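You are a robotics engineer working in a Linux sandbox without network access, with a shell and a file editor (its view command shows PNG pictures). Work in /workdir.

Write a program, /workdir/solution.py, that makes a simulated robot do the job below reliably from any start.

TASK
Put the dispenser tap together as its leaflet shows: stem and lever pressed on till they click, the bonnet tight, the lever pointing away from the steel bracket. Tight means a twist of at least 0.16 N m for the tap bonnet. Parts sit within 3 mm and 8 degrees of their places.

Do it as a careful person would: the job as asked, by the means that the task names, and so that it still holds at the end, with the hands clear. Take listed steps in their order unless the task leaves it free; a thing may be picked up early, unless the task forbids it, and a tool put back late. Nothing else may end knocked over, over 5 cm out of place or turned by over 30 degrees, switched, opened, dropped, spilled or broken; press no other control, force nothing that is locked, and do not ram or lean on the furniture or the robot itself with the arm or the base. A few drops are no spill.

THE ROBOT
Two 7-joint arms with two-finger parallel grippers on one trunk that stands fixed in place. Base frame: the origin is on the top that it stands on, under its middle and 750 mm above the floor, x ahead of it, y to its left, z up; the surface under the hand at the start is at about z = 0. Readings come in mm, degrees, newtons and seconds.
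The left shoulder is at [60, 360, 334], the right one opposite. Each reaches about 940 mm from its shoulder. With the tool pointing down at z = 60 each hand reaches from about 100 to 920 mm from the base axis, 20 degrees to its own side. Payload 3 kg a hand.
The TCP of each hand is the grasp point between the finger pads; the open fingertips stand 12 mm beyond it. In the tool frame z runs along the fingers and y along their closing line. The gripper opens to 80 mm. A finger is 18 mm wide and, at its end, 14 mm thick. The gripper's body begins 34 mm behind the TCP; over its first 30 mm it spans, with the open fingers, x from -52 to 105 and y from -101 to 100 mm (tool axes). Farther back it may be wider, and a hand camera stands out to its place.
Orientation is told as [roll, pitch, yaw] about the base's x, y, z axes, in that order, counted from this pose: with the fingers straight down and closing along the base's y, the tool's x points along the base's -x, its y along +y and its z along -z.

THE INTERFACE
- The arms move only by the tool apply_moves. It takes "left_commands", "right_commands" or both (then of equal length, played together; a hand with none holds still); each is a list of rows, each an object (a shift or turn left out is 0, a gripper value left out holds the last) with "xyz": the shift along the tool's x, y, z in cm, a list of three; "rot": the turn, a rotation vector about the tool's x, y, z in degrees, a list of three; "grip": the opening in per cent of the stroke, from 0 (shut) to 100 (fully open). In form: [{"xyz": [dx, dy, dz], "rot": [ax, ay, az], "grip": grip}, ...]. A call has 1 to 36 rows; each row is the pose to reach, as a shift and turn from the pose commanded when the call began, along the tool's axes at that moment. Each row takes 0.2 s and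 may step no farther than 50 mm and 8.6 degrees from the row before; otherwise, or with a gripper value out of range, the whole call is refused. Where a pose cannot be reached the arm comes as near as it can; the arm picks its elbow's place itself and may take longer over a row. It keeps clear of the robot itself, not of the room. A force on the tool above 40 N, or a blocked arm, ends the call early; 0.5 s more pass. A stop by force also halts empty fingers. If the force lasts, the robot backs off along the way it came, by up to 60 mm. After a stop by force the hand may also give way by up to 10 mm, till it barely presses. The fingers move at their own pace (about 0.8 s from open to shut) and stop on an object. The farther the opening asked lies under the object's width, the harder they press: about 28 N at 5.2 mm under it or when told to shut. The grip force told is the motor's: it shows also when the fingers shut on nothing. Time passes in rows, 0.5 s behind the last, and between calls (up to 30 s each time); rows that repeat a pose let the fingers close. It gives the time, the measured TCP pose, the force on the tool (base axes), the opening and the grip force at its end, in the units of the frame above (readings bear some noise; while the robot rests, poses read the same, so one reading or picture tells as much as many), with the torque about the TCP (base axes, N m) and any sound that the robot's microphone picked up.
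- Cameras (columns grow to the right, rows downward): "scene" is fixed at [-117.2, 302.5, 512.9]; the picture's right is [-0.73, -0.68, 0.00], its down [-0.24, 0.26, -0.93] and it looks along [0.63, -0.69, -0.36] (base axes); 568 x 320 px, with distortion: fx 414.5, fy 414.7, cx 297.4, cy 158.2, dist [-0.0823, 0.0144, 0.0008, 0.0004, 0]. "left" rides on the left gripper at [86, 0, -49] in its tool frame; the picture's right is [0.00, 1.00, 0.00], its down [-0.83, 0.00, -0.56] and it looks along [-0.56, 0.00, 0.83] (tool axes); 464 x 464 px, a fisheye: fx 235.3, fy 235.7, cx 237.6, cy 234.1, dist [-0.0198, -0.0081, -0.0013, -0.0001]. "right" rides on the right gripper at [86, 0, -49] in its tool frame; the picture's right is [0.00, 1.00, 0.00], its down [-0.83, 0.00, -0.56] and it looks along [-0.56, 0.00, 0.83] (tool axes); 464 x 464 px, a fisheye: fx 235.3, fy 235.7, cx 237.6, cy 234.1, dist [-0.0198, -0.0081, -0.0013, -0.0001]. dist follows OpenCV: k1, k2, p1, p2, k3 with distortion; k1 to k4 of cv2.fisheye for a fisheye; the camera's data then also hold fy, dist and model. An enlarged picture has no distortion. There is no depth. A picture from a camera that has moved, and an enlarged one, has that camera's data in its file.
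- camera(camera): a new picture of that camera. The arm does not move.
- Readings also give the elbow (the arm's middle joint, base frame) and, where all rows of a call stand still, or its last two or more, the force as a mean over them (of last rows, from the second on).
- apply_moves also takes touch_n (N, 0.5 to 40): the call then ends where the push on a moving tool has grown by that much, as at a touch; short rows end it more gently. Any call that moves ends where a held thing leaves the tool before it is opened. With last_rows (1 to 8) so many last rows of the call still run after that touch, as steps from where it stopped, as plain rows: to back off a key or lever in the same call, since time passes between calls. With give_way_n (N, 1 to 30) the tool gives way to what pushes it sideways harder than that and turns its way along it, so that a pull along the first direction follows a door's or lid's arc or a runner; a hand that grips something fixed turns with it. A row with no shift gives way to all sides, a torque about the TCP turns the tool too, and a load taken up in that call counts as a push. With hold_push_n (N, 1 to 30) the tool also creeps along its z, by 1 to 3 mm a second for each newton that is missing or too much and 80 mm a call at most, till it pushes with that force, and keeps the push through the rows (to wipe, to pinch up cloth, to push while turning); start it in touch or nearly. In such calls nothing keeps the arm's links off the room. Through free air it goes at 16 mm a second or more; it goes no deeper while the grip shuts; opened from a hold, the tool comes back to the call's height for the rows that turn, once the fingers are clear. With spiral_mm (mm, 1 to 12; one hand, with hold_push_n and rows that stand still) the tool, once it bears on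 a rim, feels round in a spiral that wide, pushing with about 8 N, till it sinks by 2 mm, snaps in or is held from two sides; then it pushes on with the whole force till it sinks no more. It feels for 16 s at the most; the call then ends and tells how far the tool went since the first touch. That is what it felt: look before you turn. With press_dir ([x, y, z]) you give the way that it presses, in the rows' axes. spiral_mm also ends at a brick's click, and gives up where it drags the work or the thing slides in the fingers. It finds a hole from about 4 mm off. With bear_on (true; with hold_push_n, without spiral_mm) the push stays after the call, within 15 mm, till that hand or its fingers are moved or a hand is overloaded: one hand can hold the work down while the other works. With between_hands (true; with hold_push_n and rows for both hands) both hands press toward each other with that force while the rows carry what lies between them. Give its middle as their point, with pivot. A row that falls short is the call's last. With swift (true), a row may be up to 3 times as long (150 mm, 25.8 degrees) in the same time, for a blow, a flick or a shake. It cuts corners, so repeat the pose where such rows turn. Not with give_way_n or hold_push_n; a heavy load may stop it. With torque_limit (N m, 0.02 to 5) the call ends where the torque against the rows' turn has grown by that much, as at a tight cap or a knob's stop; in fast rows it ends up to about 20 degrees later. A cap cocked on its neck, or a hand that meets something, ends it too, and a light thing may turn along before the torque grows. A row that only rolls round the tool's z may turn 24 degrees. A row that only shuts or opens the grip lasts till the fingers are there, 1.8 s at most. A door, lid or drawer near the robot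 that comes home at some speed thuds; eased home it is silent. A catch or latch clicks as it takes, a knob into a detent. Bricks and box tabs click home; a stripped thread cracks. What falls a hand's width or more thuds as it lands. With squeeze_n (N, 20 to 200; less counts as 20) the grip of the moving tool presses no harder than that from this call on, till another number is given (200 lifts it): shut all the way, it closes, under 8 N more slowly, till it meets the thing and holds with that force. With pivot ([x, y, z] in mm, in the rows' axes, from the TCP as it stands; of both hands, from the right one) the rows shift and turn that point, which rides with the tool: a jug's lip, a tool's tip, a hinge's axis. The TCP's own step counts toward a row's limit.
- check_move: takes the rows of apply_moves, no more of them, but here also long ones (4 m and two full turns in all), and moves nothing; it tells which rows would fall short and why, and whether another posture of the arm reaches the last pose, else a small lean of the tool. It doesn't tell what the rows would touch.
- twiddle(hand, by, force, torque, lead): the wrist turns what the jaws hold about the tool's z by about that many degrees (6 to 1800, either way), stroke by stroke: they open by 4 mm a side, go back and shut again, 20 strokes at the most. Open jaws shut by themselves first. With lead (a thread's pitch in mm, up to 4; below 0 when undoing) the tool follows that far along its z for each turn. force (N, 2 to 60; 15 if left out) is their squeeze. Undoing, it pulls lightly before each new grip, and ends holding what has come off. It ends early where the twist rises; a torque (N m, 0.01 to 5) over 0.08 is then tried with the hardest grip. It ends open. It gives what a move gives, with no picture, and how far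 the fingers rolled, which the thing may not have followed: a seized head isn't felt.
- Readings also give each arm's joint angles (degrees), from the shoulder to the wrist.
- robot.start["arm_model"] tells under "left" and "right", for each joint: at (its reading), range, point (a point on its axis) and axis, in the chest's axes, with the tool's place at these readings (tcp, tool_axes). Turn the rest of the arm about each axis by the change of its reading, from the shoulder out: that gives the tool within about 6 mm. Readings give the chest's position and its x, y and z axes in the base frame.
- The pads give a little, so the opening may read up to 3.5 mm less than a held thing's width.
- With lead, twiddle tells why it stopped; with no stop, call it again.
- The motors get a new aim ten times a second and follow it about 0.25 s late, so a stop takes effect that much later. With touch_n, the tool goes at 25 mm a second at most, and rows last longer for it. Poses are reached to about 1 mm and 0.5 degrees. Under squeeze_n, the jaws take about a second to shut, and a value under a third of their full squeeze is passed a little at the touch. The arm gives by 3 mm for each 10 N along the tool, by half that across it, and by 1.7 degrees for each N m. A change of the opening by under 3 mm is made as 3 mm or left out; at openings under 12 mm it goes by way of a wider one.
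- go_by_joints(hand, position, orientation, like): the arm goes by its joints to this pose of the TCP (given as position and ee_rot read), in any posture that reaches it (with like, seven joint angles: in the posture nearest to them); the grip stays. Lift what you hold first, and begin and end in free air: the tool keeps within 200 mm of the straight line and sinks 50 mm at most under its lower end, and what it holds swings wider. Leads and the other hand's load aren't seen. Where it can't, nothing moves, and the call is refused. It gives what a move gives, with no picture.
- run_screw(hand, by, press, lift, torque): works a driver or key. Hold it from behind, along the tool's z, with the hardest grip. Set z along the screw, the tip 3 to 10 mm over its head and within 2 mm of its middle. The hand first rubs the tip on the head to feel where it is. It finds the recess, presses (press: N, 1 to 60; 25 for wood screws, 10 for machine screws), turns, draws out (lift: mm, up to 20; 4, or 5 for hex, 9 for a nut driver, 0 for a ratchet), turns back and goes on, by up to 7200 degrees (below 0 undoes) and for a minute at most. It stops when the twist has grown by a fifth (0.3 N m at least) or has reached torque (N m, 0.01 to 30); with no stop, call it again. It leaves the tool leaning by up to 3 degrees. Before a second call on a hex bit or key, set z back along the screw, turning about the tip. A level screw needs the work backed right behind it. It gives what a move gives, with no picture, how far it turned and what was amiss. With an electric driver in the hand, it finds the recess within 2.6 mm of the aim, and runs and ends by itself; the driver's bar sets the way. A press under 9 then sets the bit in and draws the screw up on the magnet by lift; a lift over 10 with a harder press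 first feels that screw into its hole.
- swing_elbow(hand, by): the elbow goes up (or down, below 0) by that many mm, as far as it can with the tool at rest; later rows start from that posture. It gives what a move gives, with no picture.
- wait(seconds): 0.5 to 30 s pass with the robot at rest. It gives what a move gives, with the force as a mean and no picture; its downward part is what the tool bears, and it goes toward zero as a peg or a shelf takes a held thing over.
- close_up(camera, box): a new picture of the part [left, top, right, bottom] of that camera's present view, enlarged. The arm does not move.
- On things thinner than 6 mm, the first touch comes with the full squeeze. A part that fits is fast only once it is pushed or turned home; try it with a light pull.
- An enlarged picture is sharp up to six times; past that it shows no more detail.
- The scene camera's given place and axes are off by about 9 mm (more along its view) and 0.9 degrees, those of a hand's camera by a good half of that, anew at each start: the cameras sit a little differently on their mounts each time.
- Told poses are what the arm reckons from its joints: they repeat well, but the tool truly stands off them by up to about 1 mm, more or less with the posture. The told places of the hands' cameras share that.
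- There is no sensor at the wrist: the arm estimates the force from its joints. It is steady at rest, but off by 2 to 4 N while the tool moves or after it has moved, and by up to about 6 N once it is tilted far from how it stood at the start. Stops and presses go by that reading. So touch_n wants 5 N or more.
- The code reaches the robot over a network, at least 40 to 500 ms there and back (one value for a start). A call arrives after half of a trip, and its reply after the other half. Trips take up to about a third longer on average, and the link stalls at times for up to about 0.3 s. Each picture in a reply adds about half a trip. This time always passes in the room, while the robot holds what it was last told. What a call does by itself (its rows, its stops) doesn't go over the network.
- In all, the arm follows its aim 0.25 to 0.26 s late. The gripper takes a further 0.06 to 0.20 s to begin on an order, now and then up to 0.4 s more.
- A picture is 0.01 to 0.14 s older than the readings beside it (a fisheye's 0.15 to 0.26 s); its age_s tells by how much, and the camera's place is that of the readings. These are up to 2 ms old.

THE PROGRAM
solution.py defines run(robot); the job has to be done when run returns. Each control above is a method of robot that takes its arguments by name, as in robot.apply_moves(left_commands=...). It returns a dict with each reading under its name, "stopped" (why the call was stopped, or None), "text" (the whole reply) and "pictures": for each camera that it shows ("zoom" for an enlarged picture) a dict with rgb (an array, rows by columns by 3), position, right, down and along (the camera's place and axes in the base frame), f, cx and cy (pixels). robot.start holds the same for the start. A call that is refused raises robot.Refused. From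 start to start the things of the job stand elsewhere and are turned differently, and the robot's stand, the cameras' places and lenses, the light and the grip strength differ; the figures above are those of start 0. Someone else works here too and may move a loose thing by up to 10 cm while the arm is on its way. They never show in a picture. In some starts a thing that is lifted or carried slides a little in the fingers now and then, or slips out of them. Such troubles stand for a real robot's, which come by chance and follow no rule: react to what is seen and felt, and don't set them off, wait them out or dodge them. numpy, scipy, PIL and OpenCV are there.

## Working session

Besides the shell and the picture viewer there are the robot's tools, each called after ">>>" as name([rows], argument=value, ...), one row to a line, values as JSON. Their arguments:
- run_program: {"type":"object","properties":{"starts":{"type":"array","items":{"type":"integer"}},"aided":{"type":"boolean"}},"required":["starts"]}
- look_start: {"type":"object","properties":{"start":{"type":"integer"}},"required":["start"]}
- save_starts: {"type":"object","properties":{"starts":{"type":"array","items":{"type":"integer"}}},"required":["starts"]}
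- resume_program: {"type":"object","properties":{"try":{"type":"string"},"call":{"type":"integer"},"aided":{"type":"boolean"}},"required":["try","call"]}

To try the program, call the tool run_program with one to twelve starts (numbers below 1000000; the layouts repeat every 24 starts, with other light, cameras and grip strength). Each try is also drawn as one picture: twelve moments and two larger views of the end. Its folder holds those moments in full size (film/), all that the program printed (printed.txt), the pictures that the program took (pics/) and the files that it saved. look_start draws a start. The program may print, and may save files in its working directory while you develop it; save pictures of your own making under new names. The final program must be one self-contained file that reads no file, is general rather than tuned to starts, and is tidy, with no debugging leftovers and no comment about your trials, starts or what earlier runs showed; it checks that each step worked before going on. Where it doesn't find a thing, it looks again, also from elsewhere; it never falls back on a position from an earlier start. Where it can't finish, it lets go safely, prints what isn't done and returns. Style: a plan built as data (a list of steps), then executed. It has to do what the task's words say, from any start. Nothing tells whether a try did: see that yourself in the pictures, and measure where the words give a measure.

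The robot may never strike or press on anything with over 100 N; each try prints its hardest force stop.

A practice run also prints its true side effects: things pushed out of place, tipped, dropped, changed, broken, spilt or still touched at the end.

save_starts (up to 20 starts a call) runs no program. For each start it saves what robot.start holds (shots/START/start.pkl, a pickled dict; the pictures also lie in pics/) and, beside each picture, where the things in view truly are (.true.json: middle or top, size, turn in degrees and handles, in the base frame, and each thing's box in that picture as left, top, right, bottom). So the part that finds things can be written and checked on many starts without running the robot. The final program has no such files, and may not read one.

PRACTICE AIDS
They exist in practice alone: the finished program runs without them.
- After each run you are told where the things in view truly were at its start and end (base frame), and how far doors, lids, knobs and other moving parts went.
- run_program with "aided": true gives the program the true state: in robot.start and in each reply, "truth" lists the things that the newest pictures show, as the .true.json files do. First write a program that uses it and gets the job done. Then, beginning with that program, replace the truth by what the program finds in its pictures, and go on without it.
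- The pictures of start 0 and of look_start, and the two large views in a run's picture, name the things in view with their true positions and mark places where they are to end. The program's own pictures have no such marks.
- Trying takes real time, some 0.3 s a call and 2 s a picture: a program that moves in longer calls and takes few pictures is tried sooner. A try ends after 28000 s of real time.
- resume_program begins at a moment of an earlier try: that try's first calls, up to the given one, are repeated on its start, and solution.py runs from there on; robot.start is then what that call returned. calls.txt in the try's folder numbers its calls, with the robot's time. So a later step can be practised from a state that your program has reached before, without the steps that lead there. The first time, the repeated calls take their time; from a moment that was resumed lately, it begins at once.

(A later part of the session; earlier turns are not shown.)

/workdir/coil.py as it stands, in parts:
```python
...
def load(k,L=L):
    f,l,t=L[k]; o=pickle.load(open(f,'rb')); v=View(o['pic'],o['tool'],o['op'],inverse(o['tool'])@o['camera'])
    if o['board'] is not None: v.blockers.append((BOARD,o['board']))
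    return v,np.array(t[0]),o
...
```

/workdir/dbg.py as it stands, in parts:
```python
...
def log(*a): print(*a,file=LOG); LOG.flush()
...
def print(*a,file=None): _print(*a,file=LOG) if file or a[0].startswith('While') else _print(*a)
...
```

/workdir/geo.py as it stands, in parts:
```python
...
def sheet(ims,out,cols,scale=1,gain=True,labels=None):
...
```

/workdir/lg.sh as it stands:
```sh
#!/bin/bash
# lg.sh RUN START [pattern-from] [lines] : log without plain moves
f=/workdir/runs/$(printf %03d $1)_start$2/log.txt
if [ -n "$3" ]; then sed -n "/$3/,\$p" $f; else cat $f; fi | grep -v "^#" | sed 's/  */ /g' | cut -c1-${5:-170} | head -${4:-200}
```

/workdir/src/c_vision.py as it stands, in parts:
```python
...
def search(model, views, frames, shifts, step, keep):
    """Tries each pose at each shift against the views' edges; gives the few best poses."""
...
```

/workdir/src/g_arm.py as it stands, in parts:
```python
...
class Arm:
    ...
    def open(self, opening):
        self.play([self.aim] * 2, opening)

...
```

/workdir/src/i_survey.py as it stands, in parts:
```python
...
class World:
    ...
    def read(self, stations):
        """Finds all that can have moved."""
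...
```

```bash
cd /workdir && python3 - <<'EOF'
from dev import *
ims=[cv2.imread('runs/%03d_start%d/o%03d.jpg'%k)[...,::-1] for k in ((34,70,0),(28,70,0),(34,66,30),(34,66,31),(34,61,7),(34,61,8),(34,62,19),(34,62,20))]
sheet(ims,'v/m1.png',4,gain=False)
EOF
./lg.sh 34 61 "." 200 170 | sed -n 1,60p | cut -c1-190
```

```text
STEP move the left hand out of the way call 0 cpu 1
STEP find the tap and its parts call 3 cpu 1
SURVEY tap [ 338.2 -215.2 0.2] board [ 347.6 -395.7 0.1] 
 lever mid [ 257.3 -411.8 5.9] tilt 22.0 az 154 yaw 153.9 TRUE [258.0, -411.0, 6.0] tilt 22 
 seal cup mid [ 235.8 -264.4 10. ] tilt 0.0 az -49 yaw 0.3 TRUE [236.0, -264.0, 10.0] tilt 0 
 stem mid [ 411.9 -242.6 6.1] tilt 98.4 az 122 yaw -58.2 TRUE [412.0, -242.0, 6.0] tilt 98 
 bonnet mid [ 438.5 -497.4 10.4] tilt 0.0 az 78 yaw -0.3 TRUE [439.0, -496.0, 10.0] tilt 0 
 spring mid [ 298.4 -516.4 5.8] tilt 0.0 az -102 yaw -3.0 TRUE [300.0, -515.0, 6.0] tilt 0
STEP put the seal cup into the body call 34 cpu 11
PICK seal cup cost 8 point [ 0. 0. 17.] w 19.8 pitch 10 lean 10 goal [ 235.9 -263.2 23.9] open 29.8 q [ 90. 22. -62. 158. -145. -21. 92.] 24s
 o0 look seal cup mid [ 236.3 -263.5 10.1] tilt 0.0 az -98 yaw 81.4 sup 0.98 TRUE [236.0, -264.0, 10.0] tilt 0
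 o1 look seal cup mid [ 236.4 -263.3 10.1] tilt 0.1 az -114 yaw 80.6 sup 0.93 TRUE [236.0, -264.0, 10.0] tilt 0
 o2 held seal cup mid [ 236.7 -263.9 11.5] tilt 0.5 az -180 yaw 82.4 sup 0.90 point [0.6 0.1 5.7] moved [ 0.9 0.1 -1.3] [ 0.4 -0. 0.1] TRUE [237.0, -264.0, 11.0] tilt 1
 o3 held seal cup mid [ 339.3 -215.3 100.7] tilt 0.1 az -135 yaw 164.8 sup 0.94 point [0.7 0.1 5.6] moved [ 0.1 0. -0. ] [ 0.2 -0.1 0. ] TRUE [339.0, -215.0, 100.0] tilt 
FEEL_IN call 57
 o4 held seal cup mid [ 338.6 -215.7 89.5] tilt 0.3 az -123 yaw 164.8 sup 0.92 point [0.7 0.1 5.6] moved [ 0.1 0. -0. ] [0.2 0. 0. ] TRUE [338.0, -216.0, 89.0] tilt 0
 tap [ 338. -214.6 0.2] by [-0.1 0.6 -0. ] sight [-0.6 0.2 -0.7]
SUNK push 1.4 held at [ 337.8 -214.4 65.5]
LET_GO call 67
 tap [ 338.1 -214.6 0.3] by [0. 0.1 0.1] sight [-0.6 0. -0.8]
 o5 INTAP seal cup [ 0. -0.1 46.7] tilt 0.4 yaw 179.8 sup 0.70 TRUE [338.0, -215.0, 56.0] tilt 0
STEP put the stem into the seal cup call 73 cpu 23
PICK stem cost 35 point [ 0. 0. 27.] w 7 pitch 120 lean 22 goal [ 410.1 -238. 14. ] open 35.0 q [-26. 18. 36. 150. 10. 31. 38.] 33s
 o6 look stem mid [ 411.9 -242.3 6.1] tilt 98.4 az 122 yaw 121.9 sup 0.65 TRUE [412.0, -242.0, 6.0] tilt 98
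 o7 look stem mid [ 410.4 -243.5 6.1] tilt 98.4 az 129 yaw 128.6 sup 0.33 TRUE [412.0, -242.0, 6.0] tilt 98
While trying to put the stem into the seal cup: the stem is not where it was
SURVEY tap [ 338.1 -214.7 0.2] board [ 347.6 -395.6 -0.1] 
 lever mid [ 257.4 -411.6 5.9] tilt 22.0 az 154 yaw 153.7 TRUE [258.0, -411.0, 6.0] tilt 22 
 stem mid [ 412.3 -242.1 4.6] tilt 98.4 az 121 yaw -88.2 TRUE [412.0, -242.0, 6.0] tilt 98 
 bonnet mid [ 438.6 -497.1 10.5] tilt 0.0 az 50 yaw 2.5 TRUE [439.0, -496.0, 10.0] tilt 0 
 spring mid [ 298.5 -516.3 5.8] tilt 0.0 az -121 yaw -3.0 TRUE [300.0, -515.0, 6.0] tilt 0
PICK stem cost 37 point [-4.1 1.5 14.3] w 14.949579665162823 rough pitch 111 lean 12 goal [ 415.1 -247.3 16.3] open 25.9 q [ 64. 15. -43. 153. 49. 29. 22.] 22s
 o8 look stem mid [ 412.7 -242.7 4.6] tilt 98.4 az 123 yaw -86.9 sup 0.59 TRUE [412.0, -242.0, 6.0] tilt 98
 o9 held stem mid [ 412.7 -242.7 4.6] tilt 98.3 az 123 yaw -86.8 sup 0.00 point [-0.2 0. 7.2] moved [ 0. -0. 0.] [0. 0. 0.] TRUE [412.0, -242.0, 7.0] tilt 98
LAY_DOWN call 129
REFUSED go_by_joints it found no way there; nothing moved [ 2.4 -11.7 2.1 165. -106.9 -9.7 -60.8]
 o10 held stem mid [ 220.3 -124.9 53.3] tilt 99.0 az 34 yaw -173.1 sup 0.86 point [0.9 0.1 5.4] moved [ 1.1 0.1 -1.8] [-0.3 -0.8 1.3] TRUE [221.0, -124.0, 54.0] tilt 98
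LET_GO call 143
PICK stem cost 9 point [ 0. 0. 31.] w 7 pitch 85 lean 13 goal [ 231. -118. 13.7] open 17.0 q [ -34. 29. 71. 162. -51. 34. -127.] 3s
REFUSED go_by_joints it found no way there; nothing moved [ -32.9 13.8 77.1 165.7 -49.3 37.2 -116.7]
REFUSED go_by_joints it found no way there; nothing moved [ -32.9 13.8 77.1 165.7 -49.3 37.2 -116.7]
REFUSED go_by_joints it found no way there; nothing moved [ -32.9 13.8 77.1 165.7 -49.3 37.2 -116.7]
REFUSED go_by_joints it found no way there; nothing moved [ -24. 10.2 70. 165.9 -46.3 35.9 -118. ]
While trying to put the stem into the seal cup: it found no way there; nothing moved
PICK stem cost 15 point [ 0. 0. 31.] w 7 pitch 85 lean 13 goal [ 231. -118. 13.7] open 17.0 q [ -34. 29. 71. 162. -51. 34. -127.] 3s
 o11 look stem mid [ 220.9 -124.7 6.1] tilt 98.5 az 35 yaw 35.0 sup 0.94 TRUE [221.0, -124.0, 6.0] tilt 98
 o12 look stem mid [ 220.8 -124.6 6.2] tilt 98.5 az 35 yaw 33.9 sup 0.91 TRUE [221.0, -124.0, 6.0] tilt 98
 o13 held stem mid [ 220.9 -125. 7. ] tilt 98.6 az 35 yaw 36.5 sup 0.83 point [0.3 0.1 9.1] moved [-0.4 0.1 -0.7] [ 0. -0.1 0.1] TRUE [221.0, -124.0, 7.0] tilt 98
REFUSED go_by_joints it found no way there; nothing moved [-51.2 -25.9 87.2 118.9 -3.5 84.8 -93.4]
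REFUSED go_by_joints it found no way there; nothing moved [-32.6 -4.6 45.6 136.1 12.3 87.8 -55.7]
 o14 held stem mid [ 337.8 -215. 110.6] tilt 0.1 az -75 yaw -74.9 sup 0.94 point [0.3 0.1 9.2] moved [ 0. -0. 0.] [ 0. -0. 0.2] TRUE [337.0, -215.0, 111.0] tilt 0
FEEL_IN call 180
 o15 held stem mid [ 337.8 -215. 99.8] tilt 0.2 az -80 yaw -74.9 sup 0.89 point [0.3 0.1 9.2] moved [ 0. -0. 0.] [-0. 0.1 -0. ] TRUE [337.0, -215.0, 100.0] tilt 0
 tap [ 338.1 -214.4 0.2] by [ 0. 0.3 -0. ] sight [-0.1 0.3 -1. ]
SUNK push 3.0 held at [ 338.2 -214.7 58.2]
PRESS call 195
SUNK push 16.4 held at [ 338.3 -213.9 56.6]
LET_GO call 204
 tap [ 338. -215.1 0.2] by [-0.1 -0.4 0. ] sight [-0.5 -0.3 -0.8]
 o16 INTAP stem [-0.1 0.2 56.5] tilt 0.1 yaw 179.4 sup 0.86 TRUE [338.0, -214.0, 77.0] tilt 0
```

View /workdir/v/m1.png

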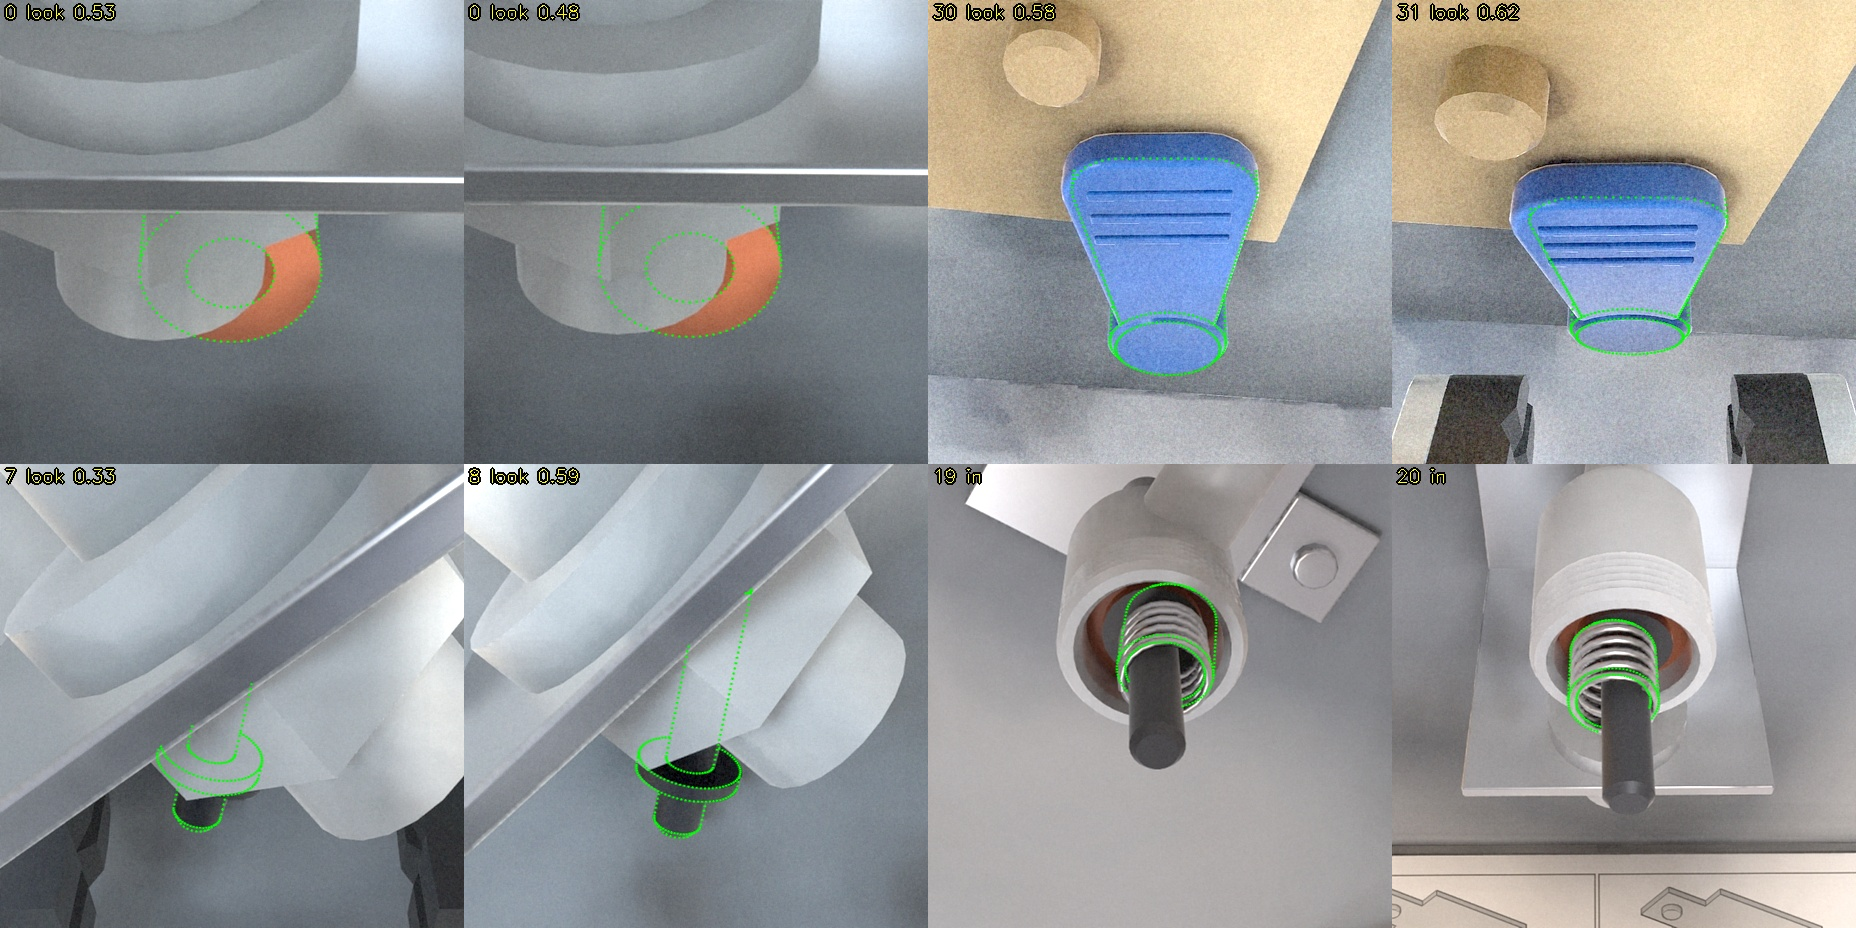

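```bash
cd /workdir && cat lg.sh lf.sh; for s in 61 62 66 68 70 71; do echo == $s; grep -n "STOP" runs/034_start$s/log.txt | cut -c1-260; done; ls runs/034_start62
```

```text
#!/bin/bash
# lg.sh RUN START [pattern-from] [lines] : log without plain moves
f=/workdir/runs/$(printf %03d $1)_start$2/log.txt
if [ -n "$3" ]; then sed -n "/$3/,\$p" $f; else cat $f; fi | grep -v "^#" | sed 's/  */ /g' | cut -c1-${5:-170} | head -${4:-200}
#!/bin/bash
# lf.sh RUN START pattern-from lines : full log
sed -n "/$3/,\$p" /workdir/runs/$(printf %03d $1)_start$2/log.txt | sed 's/  */ /g' | cut -c1-${5:-170} | head -$4
== 61
151:#165 t234 ap 3 tou=7 [ 231.7 -117.4   14.3] [-19,34,53,158,-62,31,-120] F [-0.7  0.1  2.1] -0.03 op 17.5 0  STOP stopped in row 3 : the force on the tool passed its limit at 40 N (the 
221:#223 t307 ap 3 tou=7 [ 299.1 -505.3   14.7] [-130,-42,140,154,134,3,-27] F [-1.6  1.7  2.7] -0.04 op 24.1 0  STOP stopped in row 3 : the force on the tool passed its limit at 40 N (the 
298:#292 t424 ap 3 tou=7 [ 217.8 -135.5   19.4] [29,15,22,161,158,19,-186] F [-1.2 -0.9 -0.3] -0.2 op 33.9 30  STOP stopped in row 3 : the force on the tool changed by as much as was ask 
392:#378 t549 ap 10 tor=0.2 [ 338.6 -214.5   80. ] [-2,21,37,141,149,-25,14] F [-0.6  0.   1.6] -0.21 op 35.0 30  STOP stopped in row 9 : the torque grew by the amount asked; the commanded  
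409:#394 t571 ap 10 tor=0.2 [ 338.3 -214.6   78.8] [-9,23,45,143,141,-26,-12] F [-2.9  2.2  2.6] -0.15 op 35.0 31  STOP stopped in row 6 : the torque grew by the amount asked; the commanded  
436:#419 t601 ap 10 tor=0.2 [ 338.1 -214.9   78.2] [-13,24,51,144,135,-27,-24] F [-2.5  0.9  1.1] -0.12 op 35.0 31  STOP stopped in row 5 : the torque grew by the amount asked; the commanded  
== 62
378:#372 t485 ap 10 tor=0.2 [ 338.4 -214.7   79.4] [-110,-25,127,144,-134,-28,-63] F [ 1.3 -0.5  0.2] 0.07 op 34.7 42  STOP stopped in row 4 : the torque grew by the amount asked; the commanded  
405:#397 t518 ap 10 tor=0.2 [ 338.6 -214.7   78.6] [-106,-28,122,145,-128,-30,-45] F [ 0.9 -1.3 -0.1] 0.07 op 34.7 42  STOP stopped in row 7 : the torque grew by the amount asked; the commanded  
== 66
128:#132 t196 ap 3 tou=7 [ 226.8 -119.5   14.1] [-22,36,54,158,-65,32,-115] F [ 0.1 -0.4  1.5] 0.33 op 20.7 0  STOP stopped in row 3 : the force on the tool passed its limit at 40 N (the 
303:#284 t384 ap 10 tor=0.2 [ 338.5 -215.7   81.6] [0,20,34,141,153,-25,-46] F [-0.4 -1.3  1.3] -0.03 op 35.0 30  STOP stopped in row 4 : the torque grew by the amount asked; the commanded  
332:#310 t421 ap 10 tor=0.2 [ 338.  -214.8   82.3] [-1,20,35,141,152,-25,3] F [-0.1 -0.6  0.6] 0.13 op 35.0 30  STOP stopped in row 9 : the torque grew by the amount asked; the commanded  
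345:#322 t436 ap 10 tor=0.2 [ 338.1 -214.7   82. ] [-13,24,50,143,138,-27,-25] F [ 0.4 -1.2  2.2] 0.1 op 35.0 30  STOP stopped in row 6 : the torque grew by the amount asked; the commanded  
363:#339 t460 ap 10 tor=0.2 [ 338.3 -215.2   81.3] [-16,25,54,144,133,-28,-33] F [-0.8 -2.1  1.6] 0.07 op 35.0 30  STOP stopped in row 3 : the torque grew by the amount asked; the commanded  
381:#356 t484 ap 10 tor=0.2 [ 338.2 -215.2   79.5] [-6,22,43,142,144,-26,0] F [-0.5 -1.1  1.8] 0.16 op 35.0 30  STOP stopped in row 8 : the torque grew by the amount asked; the commanded  
406:#380 t524 ap 10 tor=0.2 [ 338.2 -214.9   78.8] [-1,21,36,141,150,-24,20] F [-0.5  0.1  1.8] 0.24 op 35.0 30  STOP stopped in row 10 : the torque grew by the amount asked; the commanded 
== 68
293:#275 t364 ap 10 tor=0.2 [ 337.9 -214.5   82.6] [1,20,33,141,153,-25,-41] F [-1.9 -1.2 -0.4] 0.06 op 35.1 39  STOP stopped in row 5 : the torque grew by the amount asked; the commanded  
319:#300 t406 ap 10 tor=0.2 [ 338.1 -214.8   80.7] [-17,26,55,144,133,-29,-32] F [-2.   0.  -1.1] 0.0 op 35.1 40  STOP stopped in row 4 : the torque grew by the amount asked; the commanded  
341:#321 t441 ap 10 tor=0.2 [ 337.8 -214.8   79.8] [-14,25,51,144,136,-28,-23] F [-1.4  0.5 -0.3] 0.04 op 35.1 40  STOP stopped in row 5 : the torque grew by the amount asked; the commanded  
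372:#350 t483 ap 10 tor=0.2 [ 338.1 -214.4   78.1] [-7,23,44,143,142,-26,-5] F [-1.2 -0.3 -0.2] -0.18 op 34.8 40  STOP stopped in row 8 : the torque grew by the amount asked; the commanded  
== 70
32:#49 t52 ap 2  [ 426.5 -309.4   23.7] [-49,29,44,151,-59,24,49] F [ 0.9 -0.3 -0.4] -0.03 op 15.8 5  STOP stopped in row 2 : the held thing left the tool; the commanded pose is 
83:#91 t116 go   [ 455.9 -393.6   77.2] [-22,11,7,158,-50,1,25] F [ 1.7 -0.7 -0.5] 0.0 op 0.0 24  dev 20 STOP stopped : the held thing left the tool; the commanded pose is now the  heard: thud
== 71
32:#48 t73 ap 2  [ 386.7 -504.1   22.9] [52,39,-48,155,58,13,61] F [-0.1 -0.6  1.5] 0.01 op 13.2 24  STOP stopped in row 2 : the held thing left the tool; the commanded pose is 
76:#88 t158 ap 2  [ 217.1 -127.2   24.2] [45,22,-4,149,-140,-9,-110] F [-1.7 -0.7  2. ] 0.24 op 12.9 24  STOP stopped in row 2 : the held thing left the tool; the commanded pose is 
316:#298 t456 ap 10 tor=0.2 [ 337.4 -215.5   81.7] [-18,26,57,145,130,-30,-60] F [ 0.4 -1.3  1.4] 0.14 op 35.1 33  STOP stopped in row 3 : the torque grew by the amount asked; the commanded  
346:#327 t509 ap 10 tor=0.2 [ 336.9 -214.8   78.9] [-14,25,53,144,133,-28,-45] F [-0.5 -1.2  1.5] -0.14 op 35.1 33  STOP stopped in row 4 : the torque grew by the amount asked; the commanded  
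364:#344 t537 ap 10 tor=0.2 [ 336.9 -215.3   78.3] [-3,22,39,142,147,-25,-5] F [-1.1 -2.   3. ] 0.04 op 34.8 33  STOP stopped in row 10 : the torque grew by the amount asked; the commanded 
calls.txt
film
film.png
log.txt
o000.jpg
o000.pkl
o001.jpg
o001.pkl
o002.jpg
o002.pkl
o003.jpg
o003.pkl
o004.jpg
o004.pkl
o005.jpg
o005.pkl
o006.jpg
o006.pkl
o007.jpg
o007.pkl
o008.jpg
o008.pkl
o009.jpg
o009.pkl
o010.jpg
o010.pkl
o011.jpg
o011.pkl
o012.jpg
o012.pkl
o013.jpg
o013.pkl
o014.jpg
o014.pkl
o015.jpg
o015.pkl
o016.jpg
o016.pkl
o017.jpg
o017.pkl
o018.jpg
o018.pkl
o019.jpg
o019.pkl
o020.jpg
o020.pkl
o021.jpg
o021.pkl
o022.jpg
o022.pkl
o023.jpg
o023.pkl
o024.jpg
o024.pkl
o025.jpg
o025.pkl
o026.jpg
o026.pkl
o027.jpg
o027.pkl
o028.jpg
o028.pkl
o029.jpg
o029.pkl
o030.jpg
o030.pkl
o031.jpg
o031.pkl
o032.jpg
o032.pkl
o033.jpg
o033.pkl
o034.jpg
o034.pkl
o035.jpg
o035.pkl
o036.jpg
o036.pkl
o037.jpg
o037.pkl
o038.jpg
o038.pkl
o039.jpg
o039.pkl
o040.jpg
o040.pkl
o041.jpg
o041.pkl
pics
printed.txt
solution.py
state0.pkl
state126.pkl
state235.pkl
state3.pkl
state328.pkl
state34.pkl
state411.pkl
state454.pkl
state70.pkl
```

```bash
cd /workdir && f=runs/034_start61/log.txt; sed -n '144,154p;216,224p' $f | sed 's/  */ /g' | cut -c1-170; echo; sed -n '122,131p' runs/034_start66/log.txt | sed 's/  */ /g' | cut -c1-170; grep -n "^165\|^ *165" runs/034_start61/calls.txt | cut -c1-900
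```

```text
#158 t226 go [ 230.9 -118.2 56.5] [-34,28,71,162,-51,34,-127] F [-0.7 -0.2 1.4] -0.14 op 17.5 0 dev 0 
#159 t227 ap 2 [ 230.9 -118.3 56.5] F [-0.8 -0.3 1.5] -0.14 op 17.5 0 
 o11 look stem mid [ 220.9 -124.7 6.1] tilt 98.5 az 35 yaw 35.0 sup 0.94 TRUE [221.0, -124.0, 6.0] tilt 98
#161 t229 ap 4 [ 231.4 -117.5 35.9] F [1.1 0.5 1.2] -0.06 op 17.5 0 
 o12 look stem mid [ 220.8 -124.6 6.2] tilt 98.5 az 35 yaw 33.9 sup 0.91 TRUE [221.0, -124.0, 6.0] tilt 98
#163 t231 ap 5 tou=7 [ 231.5 -116.9 25.3] F [-0.8 1. 3. ] 0.03 op 17.5 0 
#164 t232 ap 4 tou=7 [ 231.6 -117.4 18. ] F [-0.8 0.2 1.4] 0.06 op 17.5 0 
#165 t234 ap 3 tou=7 [ 231.7 -117.4 14.3] [-19,34,53,158,-62,31,-120] F [-0.7 0.1 2.1] -0.03 op 17.5 0 STOP stopped in row 3 : the force on the tool passed its limit at 4
#166 t234 ap 2 tou=7 [ 231.7 -117.4 14.2] F [-0.8 0. 2. ] -0.03 op 17.5 0 
#167 t236 ap 2 [ 231.6 -117.3 14.2] F [0.1 1.2 2.6] -0.01 op 5.6 31 
 o13 held stem mid [ 220.9 -125. 7. ] tilt 98.6 az 35 yaw 36.5 sup 0.83 point [0.3 0.1 9.1] moved [-0.4 0.1 -0.7] [ 0. -0.1 0.1] TRUE [221.0, -124.0, 7.0] tilt 98
 o17 look spring mid [ 299.4 -514.8 5.8] tilt 0.0 az -61 yaw -90.3 sup 0.81 TRUE [300.0, -515.0, 6.0] tilt 0
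#219 t302 ap 4 [ 298.7 -498. 34.5] F [-0.9 0.3 1.7] 0.01 op 24.1 0 
 o18 look spring mid [ 299.6 -513.6 5.8] tilt 0.0 az 149 yaw -91.1 sup 0.73 TRUE [300.0, -515.0, 6.0] tilt 0
#221 t304 ap 5 tou=7 [ 299.7 -502.1 24.1] F [-1.4 2.7 2.9] -0.02 op 24.1 0 
#222 t306 ap 4 tou=7 [ 299.7 -504.8 18.4] F [-3.7 0.4 2.2] 0.05 op 24.1 0 
#223 t307 ap 3 tou=7 [ 299.1 -505.3 14.7] [-130,-42,140,154,134,3,-27] F [-1.6 1.7 2.7] -0.04 op 24.1 0 STOP stopped in row 3 : the force on the tool passed its limit at 
#224 t308 ap 2 tou=7 [ 299.9 -506.1 14.8] F [-0.5 1.7 2.9] -0.06 op 24.1 0 
#225 t309 ap 2 [ 299.9 -506.1 14.8] F [-0.7 1.8 2.9] -0.05 op 12.6 31 
 o19 held spring mid [ 299.9 -513.6 5.8] tilt 0.2 az 3 yaw -90.1 sup 0.00 point [-3.8 -0. 9.7] moved [0. 0. 0.] [0. 0. 0.] TRUE [300.0, -515.0, 6.0] tilt 0

#126 t190 ap 2 [ 226.9 -118.7 57.4] F [-0.5 -1.6 1.5] -0.03 op 20.7 0 
 o10 look stem mid [ 220.3 -124.4 6.1] tilt 98.4 az 40 yaw 40.2 sup 0.88 TRUE [220.0, -124.0, 6.0] tilt 98
#128 t192 ap 4 [ 227.5 -118.4 35.6] F [-0.7 -2. 1.9] -0.07 op 20.7 0 
 o11 look stem mid [ 220.2 -124.5 6.1] tilt 98.4 az 40 yaw 40.3 sup 0.89 TRUE [220.0, -124.0, 6.0] tilt 98
#130 t194 ap 5 tou=7 [ 227.3 -119. 24.4] F [-0.4 -1.2 1.2] 0.09 op 20.7 0 
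#131 t195 ap 4 tou=7 [ 227.7 -118.6 17.7] F [ 0.6 -0.8 1.9] 0.19 op 20.7 0 
#132 t196 ap 3 tou=7 [ 226.8 -119.5 14.1] [-22,36,54,158,-65,32,-115] F [ 0.1 -0.4 1.5] 0.33 op 20.7 0 STOP stopped in row 3 : the force on the tool passed its limit at 4
#133 t198 ap 2 tou=7 [ 227.8 -119. 14. ] F [ 0.2 -0.3 1.5] 0.3 op 20.7 0 
#134 t199 ap 2 [ 227.9 -119. 14.2] F [ 0.5 -0.6 2.3] 0.22 op 5.8 29 
 o12 held stem mid [ 219.7 -123.9 6.2] tilt 99.0 az 30 yaw 29.7 sup 0.86 point [0.1 0.1 9.4] moved [ 0. 0.2 -0. ] [ 0. -0.7 0.3] TRUE [220.0, -123.0, 6.0] tilt 99
165:165 233.5 s apply_moves
```

```bash
cd /workdir && for s in 61 66; do cut -c1-400 runs/034_start$s/printed.txt | head -8; done; grep -rh "passed its limit" runs/0*/printed.txt runs/*/log.txt 2>/dev/null | sed 's/.*passed its limit/passed/' | cut -c1-200 | sort | uniq -c | sort -rn | head -8; ./lg.sh 34 62 "STEP put the spring" 60 150 | grep -v "held\|tap \["; ./lg.sh 34 66 "STEP screw" 16 150
```

```text
The tap is assembled.
The tap is assembled.
     20 passed at 40 N (the 
     11 passed at 40 N (the readings 
      3 passed at 40 N (the readings are from after the stop); the commanded pose is now the measured one
      1 passed at 45 N (the 
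      1 passed at 44 N (the readings 
      1 passed at 41 N (the readings 
      1 passed at 40 N (the readings are from after the stop); the commanded pose is now the measured one / fingers rolled: 136.0 / strokes: 3
STEP put the spring over the stem call 126 cpu 19
PICK spring cost 6 point [0. 0. 7.5] w 13.6 pitch 10 lean 10 goal [ 261.6 -251.9 14.4] open 23.6 q [-95. -11. 143. 163. 151. -2. 78.] 9s
 o13 look spring mid [ 263.2 -251.5 5.7] tilt 0.0 az -26 yaw -177.4 sup 0.61 TRUE [263.0, -251.0, 6.0] tilt 0
 o14 look spring mid [ 263. -251.4 5.7] tilt 0.0 az -44 yaw -168.5 sup 0.81 TRUE [263.0, -251.0, 6.0] tilt 0
FEEL_IN call 147
LET_GO call 172
 o19 INTAP spring [ 6.1 0.4 71.7] tilt 12.3 yaw -179.5 sup 0.76 TRUE [339.0, -216.0, 74.0] tilt 0
 o20 INTAP spring [ 1.3 -1.4 68.1] tilt 6.7 yaw 179.2 sup 0.77 TRUE [339.0, -216.0, 74.0] tilt 0
While trying to put the spring over the stem: the spring does not sit in the tap
PICK spring cost 8 point [0. 0. 7.5] w 13.6 pitch 15 lean 8 goal [ 339.8 -216.5 85.4] open 23.6 q [-40. -32. 77. 163. 51. 47. -16.] 6s
 o21 look spring mid [ 339.4 -216.3 73.8] tilt 6.7 az 177 yaw -3.0 sup 0.85 TRUE [339.0, -216.0, 74.0] tilt 0
 o22 look spring mid [ 340.1 -216.2 73.8] tilt 6.7 az 175 yaw 4.1 sup 0.88 TRUE [339.0, -216.0, 74.0] tilt 0
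FEEL_IN call 202
LET_GO call 229
 o26 INTAP spring [-0.1 0. 67.1] tilt 0.1 yaw 179.8 sup 0.67 TRUE [337.0, -216.0, 74.0] tilt 0
STEP put the bonnet on the body call 235 cpu 31
PICK bonnet cost 6 point [0. 0. 8.] w 36 pitch 15 lean 15 goal [ 242.7 -339.6 14. ] open 46.0 q [ 3. 19. 22. 156. 147. -23. -169.] 3s
 o27 look bonnet mid [ 240. -333.1 10.4] tilt 0.0 az 24 yaw 35.8 sup 0.21 TRUE [292.0, -275.0, 10.0] tilt 0
While trying to put the bonnet on the body: the bonnet is not where it was
 lever mid [ 447.3 -472. 6. ] tilt 22.0 az 75 yaw 75.2 TRUE [448.0, -470.0, 6.0] tilt 22 
 bonnet mid [ 292.7 -276.4 10.5] tilt 0.0 az 53 yaw 1.6 TRUE [292.0, -275.0, 10.0] tilt 0
PICK bonnet cost 8 point [0. 0. 8.] w 36 pitch -5 lean 5 goal [ 292.7 -276.9 13.1] open 46.0 q [ 13. 14. -8. 155. -146. -12. 69.] 3s
 o28 look bonnet mid [ 292.5 -275.9 10.5] tilt 0.0 az 5 yaw 91.2 sup 0.96 TRUE [292.0, -275.0, 10.0] tilt 0
 o29 look bonnet mid [ 292.7 -275.4 10.5] tilt 0.0 az 2 yaw 68.4 sup 0.92 TRUE [292.0, -275.0, 10.0] tilt 0
FEEL_IN call 295
LET_GO call 321
 o33 INTAP bonnet [-0. -0. 67.5] tilt 0.2 yaw -179.4 sup 0.89 TRUE [338.0, -215.0, 78.0] tilt 0
STEP screw the bonnet tight call 328 cpu 45
TWIST 0.06
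TWIST 0.10
TWIST 0.53
 o34 INTAP bonnet [ 0.1 0.2 63.4] tilt 0.4 yaw 179.8 sup 0.94 TRUE [338.0, -215.0, 73.0] tilt 0
STEP put the lever on the stem, pointing away from the bracket call 411 cpu 46
PICK lever cost 25 point [ 0. 0. 10.] w 17.9 pitch 20 lean 42 goal [ 441. -478.3 20.5] open 66.1 q [-122. -33. 119. 151. -96. 11. -16.] 2s
 o35 look lever mid [ 448. -470. 6.] tilt 22.0 az 75 yaw 74.8 sup 0.89 TRUE [448.0, -470.0, 6.0] tilt 22
 o36 look lever mid [ 447.9 -469.9 6. ] tilt 22.0 az 75 yaw 74.9 sup 0.89 TRUE [448.0, -470.0, 6.0] tilt 22
STEP screw the bonnet tight call 273 cpu 64
TWIST 0.18
 tap [ 338.1 -215.1 -0.1] by [-0.6 -0.2 0. ] sight [-0.5 -0.2 -0.8]
 o28 INTAP bonnet [ 0.1 0. 67.2] tilt 0.4 yaw 179.4 sup 0.90 TRUE [338.0, -215.0, 78.0] tilt 0
While trying to screw the bonnet tight: the bonnet is stiff but not down
TWIST 0.01
TWIST -0.01
TWIST 0.07
TWIST 0.02
TWIST 0.33
 tap [ 338.1 -214.9 -0.1] by [-0.5 0.1 0. ] sight [-0.5 -0.2 -0.8]
 o29 INTAP bonnet [ 0.1 0. 63. ] tilt 0.4 yaw 179.3 sup 0.92 TRUE [338.0, -215.0, 73.0] tilt 0
STEP put the lever on the stem, pointing away from the bracket call 395 cpu 65
PICK lever cost 6 point [ 0. 0. 10.] w 17.9 pitch -15 lean 16 goal [ 397.4 -498.9 15.4] open 27.9 q [-108. -48. 115. 156. 89. 26. 8.] 0s
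 o30 look lever mid [ 395.3 -485.9 8.3] tilt 1.1 az -136 yaw 99.4 sup 0.58 TRUE [394.0, -483.0, 10.0] tilt 3
 o31 look lever mid [ 395.8 -487.4 8.3] tilt 1.1 az -135 yaw 98.6 sup 0.62 TRUE [394.0, -483.0, 10.0] tilt 3
```

```bash
cd /workdir && cat > bd.py <<'EOF'
import sys,glob,pickle
for r in sys.argv[1:]:
  for d in sorted(glob.glob('runs/%s'%r)):
    last=None; out=[]
    for f in sorted(glob.glob(d+'/o*.pkl')):
        o=pickle.load(open(f,'rb')); t=o['truth'].get('tap parts board')
        if t:
            k=(*t['centre'][:2],t['yaw'])
            if last is None or max(abs(a-b) for a,b in zip(k,last))>1: out.append((f[-7:-4],o['label'][:4],o['extra'][0],k)); last=k
    print(d[5:],out)
EOF
python3 bd.py '034*'; ./lf.sh 34 62 "STEP put the stem into" 34 150
```

```text
034_start61 [('000', 'look', 'seal cup', (348.0, -395.0, -90.0))]
034_start62 [('000', 'look', 'seal cup', (371.0, -384.0, -84.0)), ('037', 'held', 'lever', (357.0, -382.0, -91.0))]
034_start66 [('000', 'look', 'seal cup', (348.0, -395.0, -90.0))]
034_start68 [('000', 'look', 'seal cup', (348.0, -395.0, -90.0)), ('031', 'held', 'lever', (349.0, -392.0, -89.0)), ('032', 'held', 'lever', (349.0, -387.0, -90.0))]
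034_start70 [('000', 'look', 'seal cup', (348.0, -495.0, -90.0))]
034_start71 [('000', 'look', 'seal cup', (348.0, -395.0, -90.0))]
STEP put the stem into the seal cup call 70 cpu 14
PICK stem cost 11 point [ 0. 0. 27.] w 7 pitch 90 lean 8 goal [ 259.7 -432.5 13.4] open 39.5 q [-25. 17. 21. 156. 147. -19. 2.] 2s
#71 t81 ap 2 [ 335.8 -216.7 107.6] F [0.1 0.3 0.8] 0.17 op 39.8 0 
#72 t82 go [ 438.9 -235.7 150. ] [-38,-11,61,159,75,23,-20] F [0.8 0.3 0.5] 0.11 op 39.8 0 dev 3 
#73 t84 go [ 421.4 -369.3 109.6] [-35,2,44,157,112,2,-10] F [ 1.5 -0.5 1.1] 0.07 op 39.8 0 dev 2 
#74 t86 go [ 260. -432.7 57.5] [-27,17,22,156,147,-19,2] F [ 1.7 -0.7 -0.3] 0.07 op 39.8 0 dev 1 
#75 t87 ap 2 [ 260.1 -432.7 57.4] F [ 1.7 -0.7 -0.4] 0.06 op 39.8 0 
 o6 look stem mid [ 252.4 -431.9 6.1] tilt 98.3 az -5 yaw -5.0 sup 0.94 TRUE [252.0, -431.0, 6.0] tilt 98
#77 t89 ap 4 [ 261.1 -432.3 36.1] F [ 0.3 0. -0.9] 0.1 op 39.8 0 
 o7 look stem mid [ 252. -431.7 6.1] tilt 98.3 az -5 yaw -4.6 sup 0.93 TRUE [252.0, -431.0, 6.0] tilt 98
#79 t91 ap 5 tou=7 [ 260.2 -431.9 24. ] F [0.7 0. 0.9] 0.09 op 39.8 0 
#80 t92 ap 4 tou=7 [ 260.8 -431.6 18.6] F [ 1.3 -0.7 0.4] 0.1 op 39.8 0 
#81 t94 ap 3 tou=7 [ 260.3 -432.1 13.5] F [ 0.5 -1.5 2.4] 0.08 op 39.8 0 
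#82 t95 ap 2 [ 260.5 -432. 13.4] F [ 1.1 -0.7 4.1] 0.06 op 5.3 42 
 o8 held stem mid [ 247.2 -438.3 5.8] tilt 97.4 az 25 yaw 24.9 sup 0.80 point [-6.1 0.1 9.5] moved [-6. 0.1 1. ] [-0. 0.9 0.2] TRUE [249.0, -437.0, 7.
#84 t99 ap 9 [ 260.7 -432.7 57.2] F [ 0.2 -0.7 0. ] -0.14 op 5.3 42 
#85 t100 go [ 264.5 -417. 121.8] [-7,-10,7,168,156,-12,-16] F [ 1.5 -0.6 -0.1] -0.12 op 5.3 42 dev 2 
#86 t102 go [ 405.9 -370.9 122.3] [-4,-7,2,165,128,23,-4] F [ 0.9 -1.4 0.4] 0.16 op 5.3 42 dev 1 
#87 t104 go [ 432.2 -252.4 163.6] [-3,-3,-1,162,100,59,7] F [ 1.3 -1.4 -0.3] 0.02 op 5.3 42 dev 1 
#88 t106 go [ 333.1 -183.4 228.9] [-4,0,-2,159,71,95,19] F [ 2.8 -1.4 -1. ] 0.16 op 5.3 42 dev 4 
#89 t107 go [ 340.9 -224.7 123.6] [-4,25,-7,148,65,95,4] F [ 2.3 -0.5 0.5] 0.32 op 5.3 42 dev 1 
#90 t108 ap 2 [ 340.7 -224.5 123.6] F [ 2.2 -0.4 0.5] 0.22 op 5.3 42 
 o9 held stem mid [ 338.5 -215.9 112.2] tilt 0.2 az -50 yaw -74.9 sup 0.84 point [-3.9 0.1 8.9] moved [ 2.2 -0. -0.6] [-0. 0.1 -0. ] TRUE [338.0, -216
#92 t110 go [ 340.4 -223.6 121.2] [-4,26,-7,148,65,95,4] F [ 2.2 -0.5 0.4] 0.23 op 5.3 42 dev 0 
#93 t111 ap 2 [ 340.4 -223.6 121.3] F [ 2.1 -0.4 0.3] 0.23 op 5.3 42 
 o10 held stem mid [ 338.2 -215. 109.9] tilt 0.2 az -51 yaw -74.9 sup 0.89 point [-3.9 0.1 8.9] moved [ 0. 0. -0.] [-0. -0. -0.] TRUE [338.0, -215.0, 
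FEEL_IN call 94
#95 t113 ap 3 [ 340.3 -223.6 115.3] F [ 2.4 -0.8 0.5] 0.21 op 5.3 42 
#96 t114 ap 2 [ 340.4 -223.7 110. ] F [ 2.5 -0.9 0.3] 0.3 op 5.3 42 
 o11 held stem mid [ 338.2 -215.1 98.6] tilt 0.2 az -54 yaw -75.0 sup 0.89 point [-3.9 0.1 8.9] moved [ 0. -0. -0.] [0. 0. 0.] TRUE [338.0, -215.0, 99
 tap [ 338.1 -215.3 -0.2] by [-0.5 -0.2 0. ] sight [-0.1 0.4 -0.9]
#98 t116 ap 3 tou=7 [ 340.3 -223.7 106.7] F [ 2. -0.8 -0.2] 0.25 op 5.3 42 
#99 t117 ap 3 tou=7 [ 340.6 -223.7 102.8] F [ 1.9 -0.3 0.2] 0.28 op 5.3 42 
#100 t118 ap 2 [ 340.7 -223.9 101.3] F [ 1.5 -0.3 0.2] 0.23 op 5.3 42 
```

```bash
cd /workdir && python3 - <<'EOF'
import glob,re
for f in sorted(glob.glob('runs/02[58]_start*/log.txt')+glob.glob('runs/034_start*/log.txt')):
    L=open(f).read().split('\n')
    for i,l in enumerate(L):
        if l.startswith('TWIST'):
            v=[re.search(r'\] (\S+) op \S+ (\d+)',x[x.index('F ['):]) for x in L[i-9:i]]
            nxt=[x for x in L[i:i+14] if 'INTAP' in x]
            print(f[5:-8],l[6:],' '.join('%5s'%m.group(1) for m in v),'grip',v[-1].group(2), nxt[0].split('bonnet')[1][:22] if nxt else '')
EOF
grep -rhi "crack\|strip" runs/*/log.txt runs/*/printed.txt | head -3
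```

```text
025_start0 -0.01  0.01  0.05 -0.01 -0.02  0.02  0.04  0.05 -0.02 -0.11 grip 28 
025_start0 0.38 -0.08  0.31  0.44  0.51   0.4  0.31  0.46  0.35  0.26 grip 28  [ 0.  -0.  63.6] tilt
025_start2 0.12 -0.04 -0.05 -0.01  0.09  0.16  0.15  0.07  0.13   0.1 grip 28 
025_start2 0.44 -0.28   0.3  0.51  0.37  0.53  0.44  0.41  0.46  0.41 grip 29  [-0.   0.2 63.2] tilt
025_start5 0.03   0.1   0.0  0.03   0.0  0.06 -0.06  0.04  0.08  0.09 grip 29 
025_start5 -0.11 -0.25  -0.1 -0.17 -0.12 -0.15 -0.05 -0.06  -0.1 -0.18 grip 29 
025_start5 0.01 -0.06 -0.04  0.05  0.05 -0.02  0.04  0.04 -0.01 -0.02 grip 29 
025_start5 0.08  0.19  0.08  0.08  0.12  0.04  0.05  0.07  0.08  0.12 grip 29 
025_start5 -0.10 -0.08 -0.08 -0.01  0.06  0.01 -0.08 -0.15 -0.25 -0.22 grip 29 
025_start5 0.20 -0.37  0.18   0.2  0.33   0.3  0.14  0.19   0.1  0.14 grip 29  [ 0.2  0.1 63.6] tilt
025_start7 0.38 -0.25  0.31  0.38  0.29   0.3  0.33  0.35  0.43  0.55 grip 28  [ 0.1  0.1 63.2] tilt
028_start52 0.15   0.1   0.1 -0.05  0.05  0.17  0.22  0.08  0.14  0.24 grip 30 
028_start52 0.29  0.13  0.18  0.09  0.33   0.2  0.27  0.28  0.25  0.41 grip 30  [ 0.2 -0.  63.2] tilt
028_start60 -0.04   0.0  0.07   0.0 -0.08 -0.05  0.03 -0.03 -0.08 -0.02 grip 43 
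028_start60 -0.00 -0.04 -0.02 -0.07 -0.08  0.03  0.01  0.01  0.02   0.0 grip 43 
028_start60 -0.08  0.08   0.0 -0.02 -0.09 -0.04 -0.05  -0.1 -0.08 -0.11 grip 43 
028_start60 -0.16 -0.11 -0.08 -0.01 -0.06 -0.09 -0.16 -0.18 -0.21 -0.24 grip 43 
028_start60 0.03 -0.07 -0.02 -0.02  0.08  0.07  0.06  0.03 -0.01 -0.07 grip 43 
028_start60 0.09 -0.03  0.03  0.02  0.03  0.03  0.07  0.07  0.14  0.22 grip 43 
028_start60 0.60 -0.26  0.13  0.17  0.56  0.85  0.72  0.59   0.5  0.41 grip 43  [ 0.   0.1 63.4] tilt
028_start62 0.16  0.16  0.16  0.16  0.23  0.18  0.25  0.08  0.13  0.11 grip 42 
028_start62 0.19  0.14  0.16  0.23  0.25  0.24  0.25  0.19   0.1  0.13 grip 42  [ 0.   0.  65.3] tilt
028_start62 0.59 -0.16  0.37  0.36  0.59  0.78  0.62  0.66  0.56  0.35 grip 41  [ 0.1  0.  63.5] tilt
028_start66 0.10  0.14   0.1  0.19  0.25   0.1  0.11  0.12 -0.04  0.08 grip 29 
028_start66 0.08  0.01  0.18  0.16  0.22  0.07  0.09  0.04  0.09 -0.01 grip 30 
028_start66 0.04 -0.04   0.0  0.07  0.12  0.06 -0.11  0.01  0.05  0.11 grip 30 
028_start66 0.01 -0.05  0.06  0.05  0.08  0.16  0.01 -0.13 -0.11  0.03 grip 30 
028_start66 0.16 -0.07  0.22  0.12  0.12  0.14  0.23   0.2  0.07  0.22 grip 30 
028_start66 0.36  0.03  0.38  0.43  0.56  0.48  0.41  0.36  0.15  0.23 grip 30  [-0.1  0.2 63.3] tilt
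028_start68 0.09  0.17  0.25  0.13  0.09  0.13  0.05  0.11  0.09  0.06 grip 40 
028_start68 0.12  0.04  0.07  0.03  0.19  0.15   0.1  0.09  0.16  0.05 grip 40 
028_start68 0.36 -0.02  0.13  0.12  0.31  0.29  0.27  0.24  0.54  0.54 grip 39  [ 0.2  0.1 62.9] tilt
028_start71 0.03  0.12  0.02 -0.01   0.0  0.05  0.04  0.02  0.07  0.02 grip 32 
028_start71 0.06  0.27  0.02   0.1  0.11  0.15 -0.05  0.01  0.11  0.04 grip 33 
028_start71 0.05 -0.06  0.01  0.03  0.15  0.12 -0.01  0.08  0.02 -0.05 grip 32 
028_start71 0.03  0.03  0.14  0.08 -0.06  0.08  0.11  0.12 -0.02 -0.03 grip 32 
028_start71 0.12   0.0  0.16  0.07  0.08  0.08  0.14  0.19   0.2  0.04 grip 33 
028_start71 0.05  0.14  0.05  0.09  0.07  0.07  0.05  0.05  0.04  0.02 grip 33 
028_start71 0.02  0.12  0.18  0.05 -0.03   0.0  0.01  0.15 -0.05  0.06 grip 33 
028_start71 0.44  0.06   0.3  0.32  0.39  0.55  0.51  0.42  0.38   0.4 grip 33  [ 0.2  0.2 62.5] tilt
034_start61 -0.09 -0.21 -0.12 -0.08 -0.05 -0.08 -0.15 -0.03 -0.08 -0.12 grip 30 
034_start61 -0.09 -0.15 -0.12 -0.15 -0.13 -0.08 -0.12 -0.04 -0.15 -0.03 grip 31 
034_start61 -0.14 -0.14 -0.06 -0.18 -0.21 -0.11 -0.14 -0.16 -0.08 -0.17 grip 31 
034_start61 0.18 -0.12  0.34  0.34  0.09  0.17  0.24  0.14  0.13  0.33 grip 30  [ 0.1 -0.  63. ] tilt
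034_start62 0.06  0.07  0.07  0.06 -0.01  0.02  0.04  0.06  0.14  0.11 grip 42 
034_start62 0.10  0.06  0.12  0.11  0.14  0.03  0.07   0.1  0.16  0.13 grip 42 
034_start62 0.53  0.07  0.33  0.24  0.33  0.52  0.59  0.54   0.6  0.59 grip 42  [ 0.1  0.2 63.4] tilt
034_start66 0.18 -0.03 -0.16  0.01  0.18  0.14  0.27  0.11   0.2   0.2 grip 30  [ 0.1  0.  67.2] tilt
034_start66 0.01  0.13   0.0  0.02   0.1  -0.1 -0.16  0.11  0.04  0.07 grip 30 
034_start66 -0.01   0.1  0.05  0.05 -0.07   0.0  0.07 -0.02   0.0 -0.05 grip 30 
034_start66 0.07  0.07  0.09  0.06  0.17  0.02 -0.04  0.05  0.06  0.14 grip 30 
034_start66 0.02  0.16  0.15  0.07 -0.06 -0.04  0.09 -0.02  0.09  0.05 grip 30 
034_start66 0.33  0.24  0.14  0.23  0.34  0.38   0.3  0.32  0.37  0.26 grip 29  [ 0.1  0.  63. ] tilt
034_start68 0.10  0.06   0.1  0.11   0.0  0.14  0.17   0.1  0.12  0.04 grip 40 
034_start68 0.03   0.0  0.03  0.01  0.02  0.04  0.01  0.07 -0.02  0.07 grip 40 
034_start68 0.12  0.04  0.05 -0.01   0.0  0.14  0.16  0.14  0.13  0.13 grip 40 
034_start68 0.10  0.11   0.1  0.05  0.05  0.04  0.14  0.07  0.12  0.21 grip 40 
034_start68 0.56 -0.18   0.3  0.44  0.36  0.61  0.54  0.64  0.55  0.65 grip 39  [ 0.1  0.1 63. ] tilt
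034_start71 0.08  0.14  0.03  0.07   0.0   0.2  0.14   0.1  0.04   0.0 grip 33 
034_start71 0.09 -0.14  0.15  0.09  0.08 -0.02  0.11  0.15  0.13  0.07 grip 33 
034_start71 0.45  0.04  0.19   0.3  0.22  0.33  0.48  0.52  0.75  0.38 grip 32  [ 0.2  0.  62.9] tilt
```

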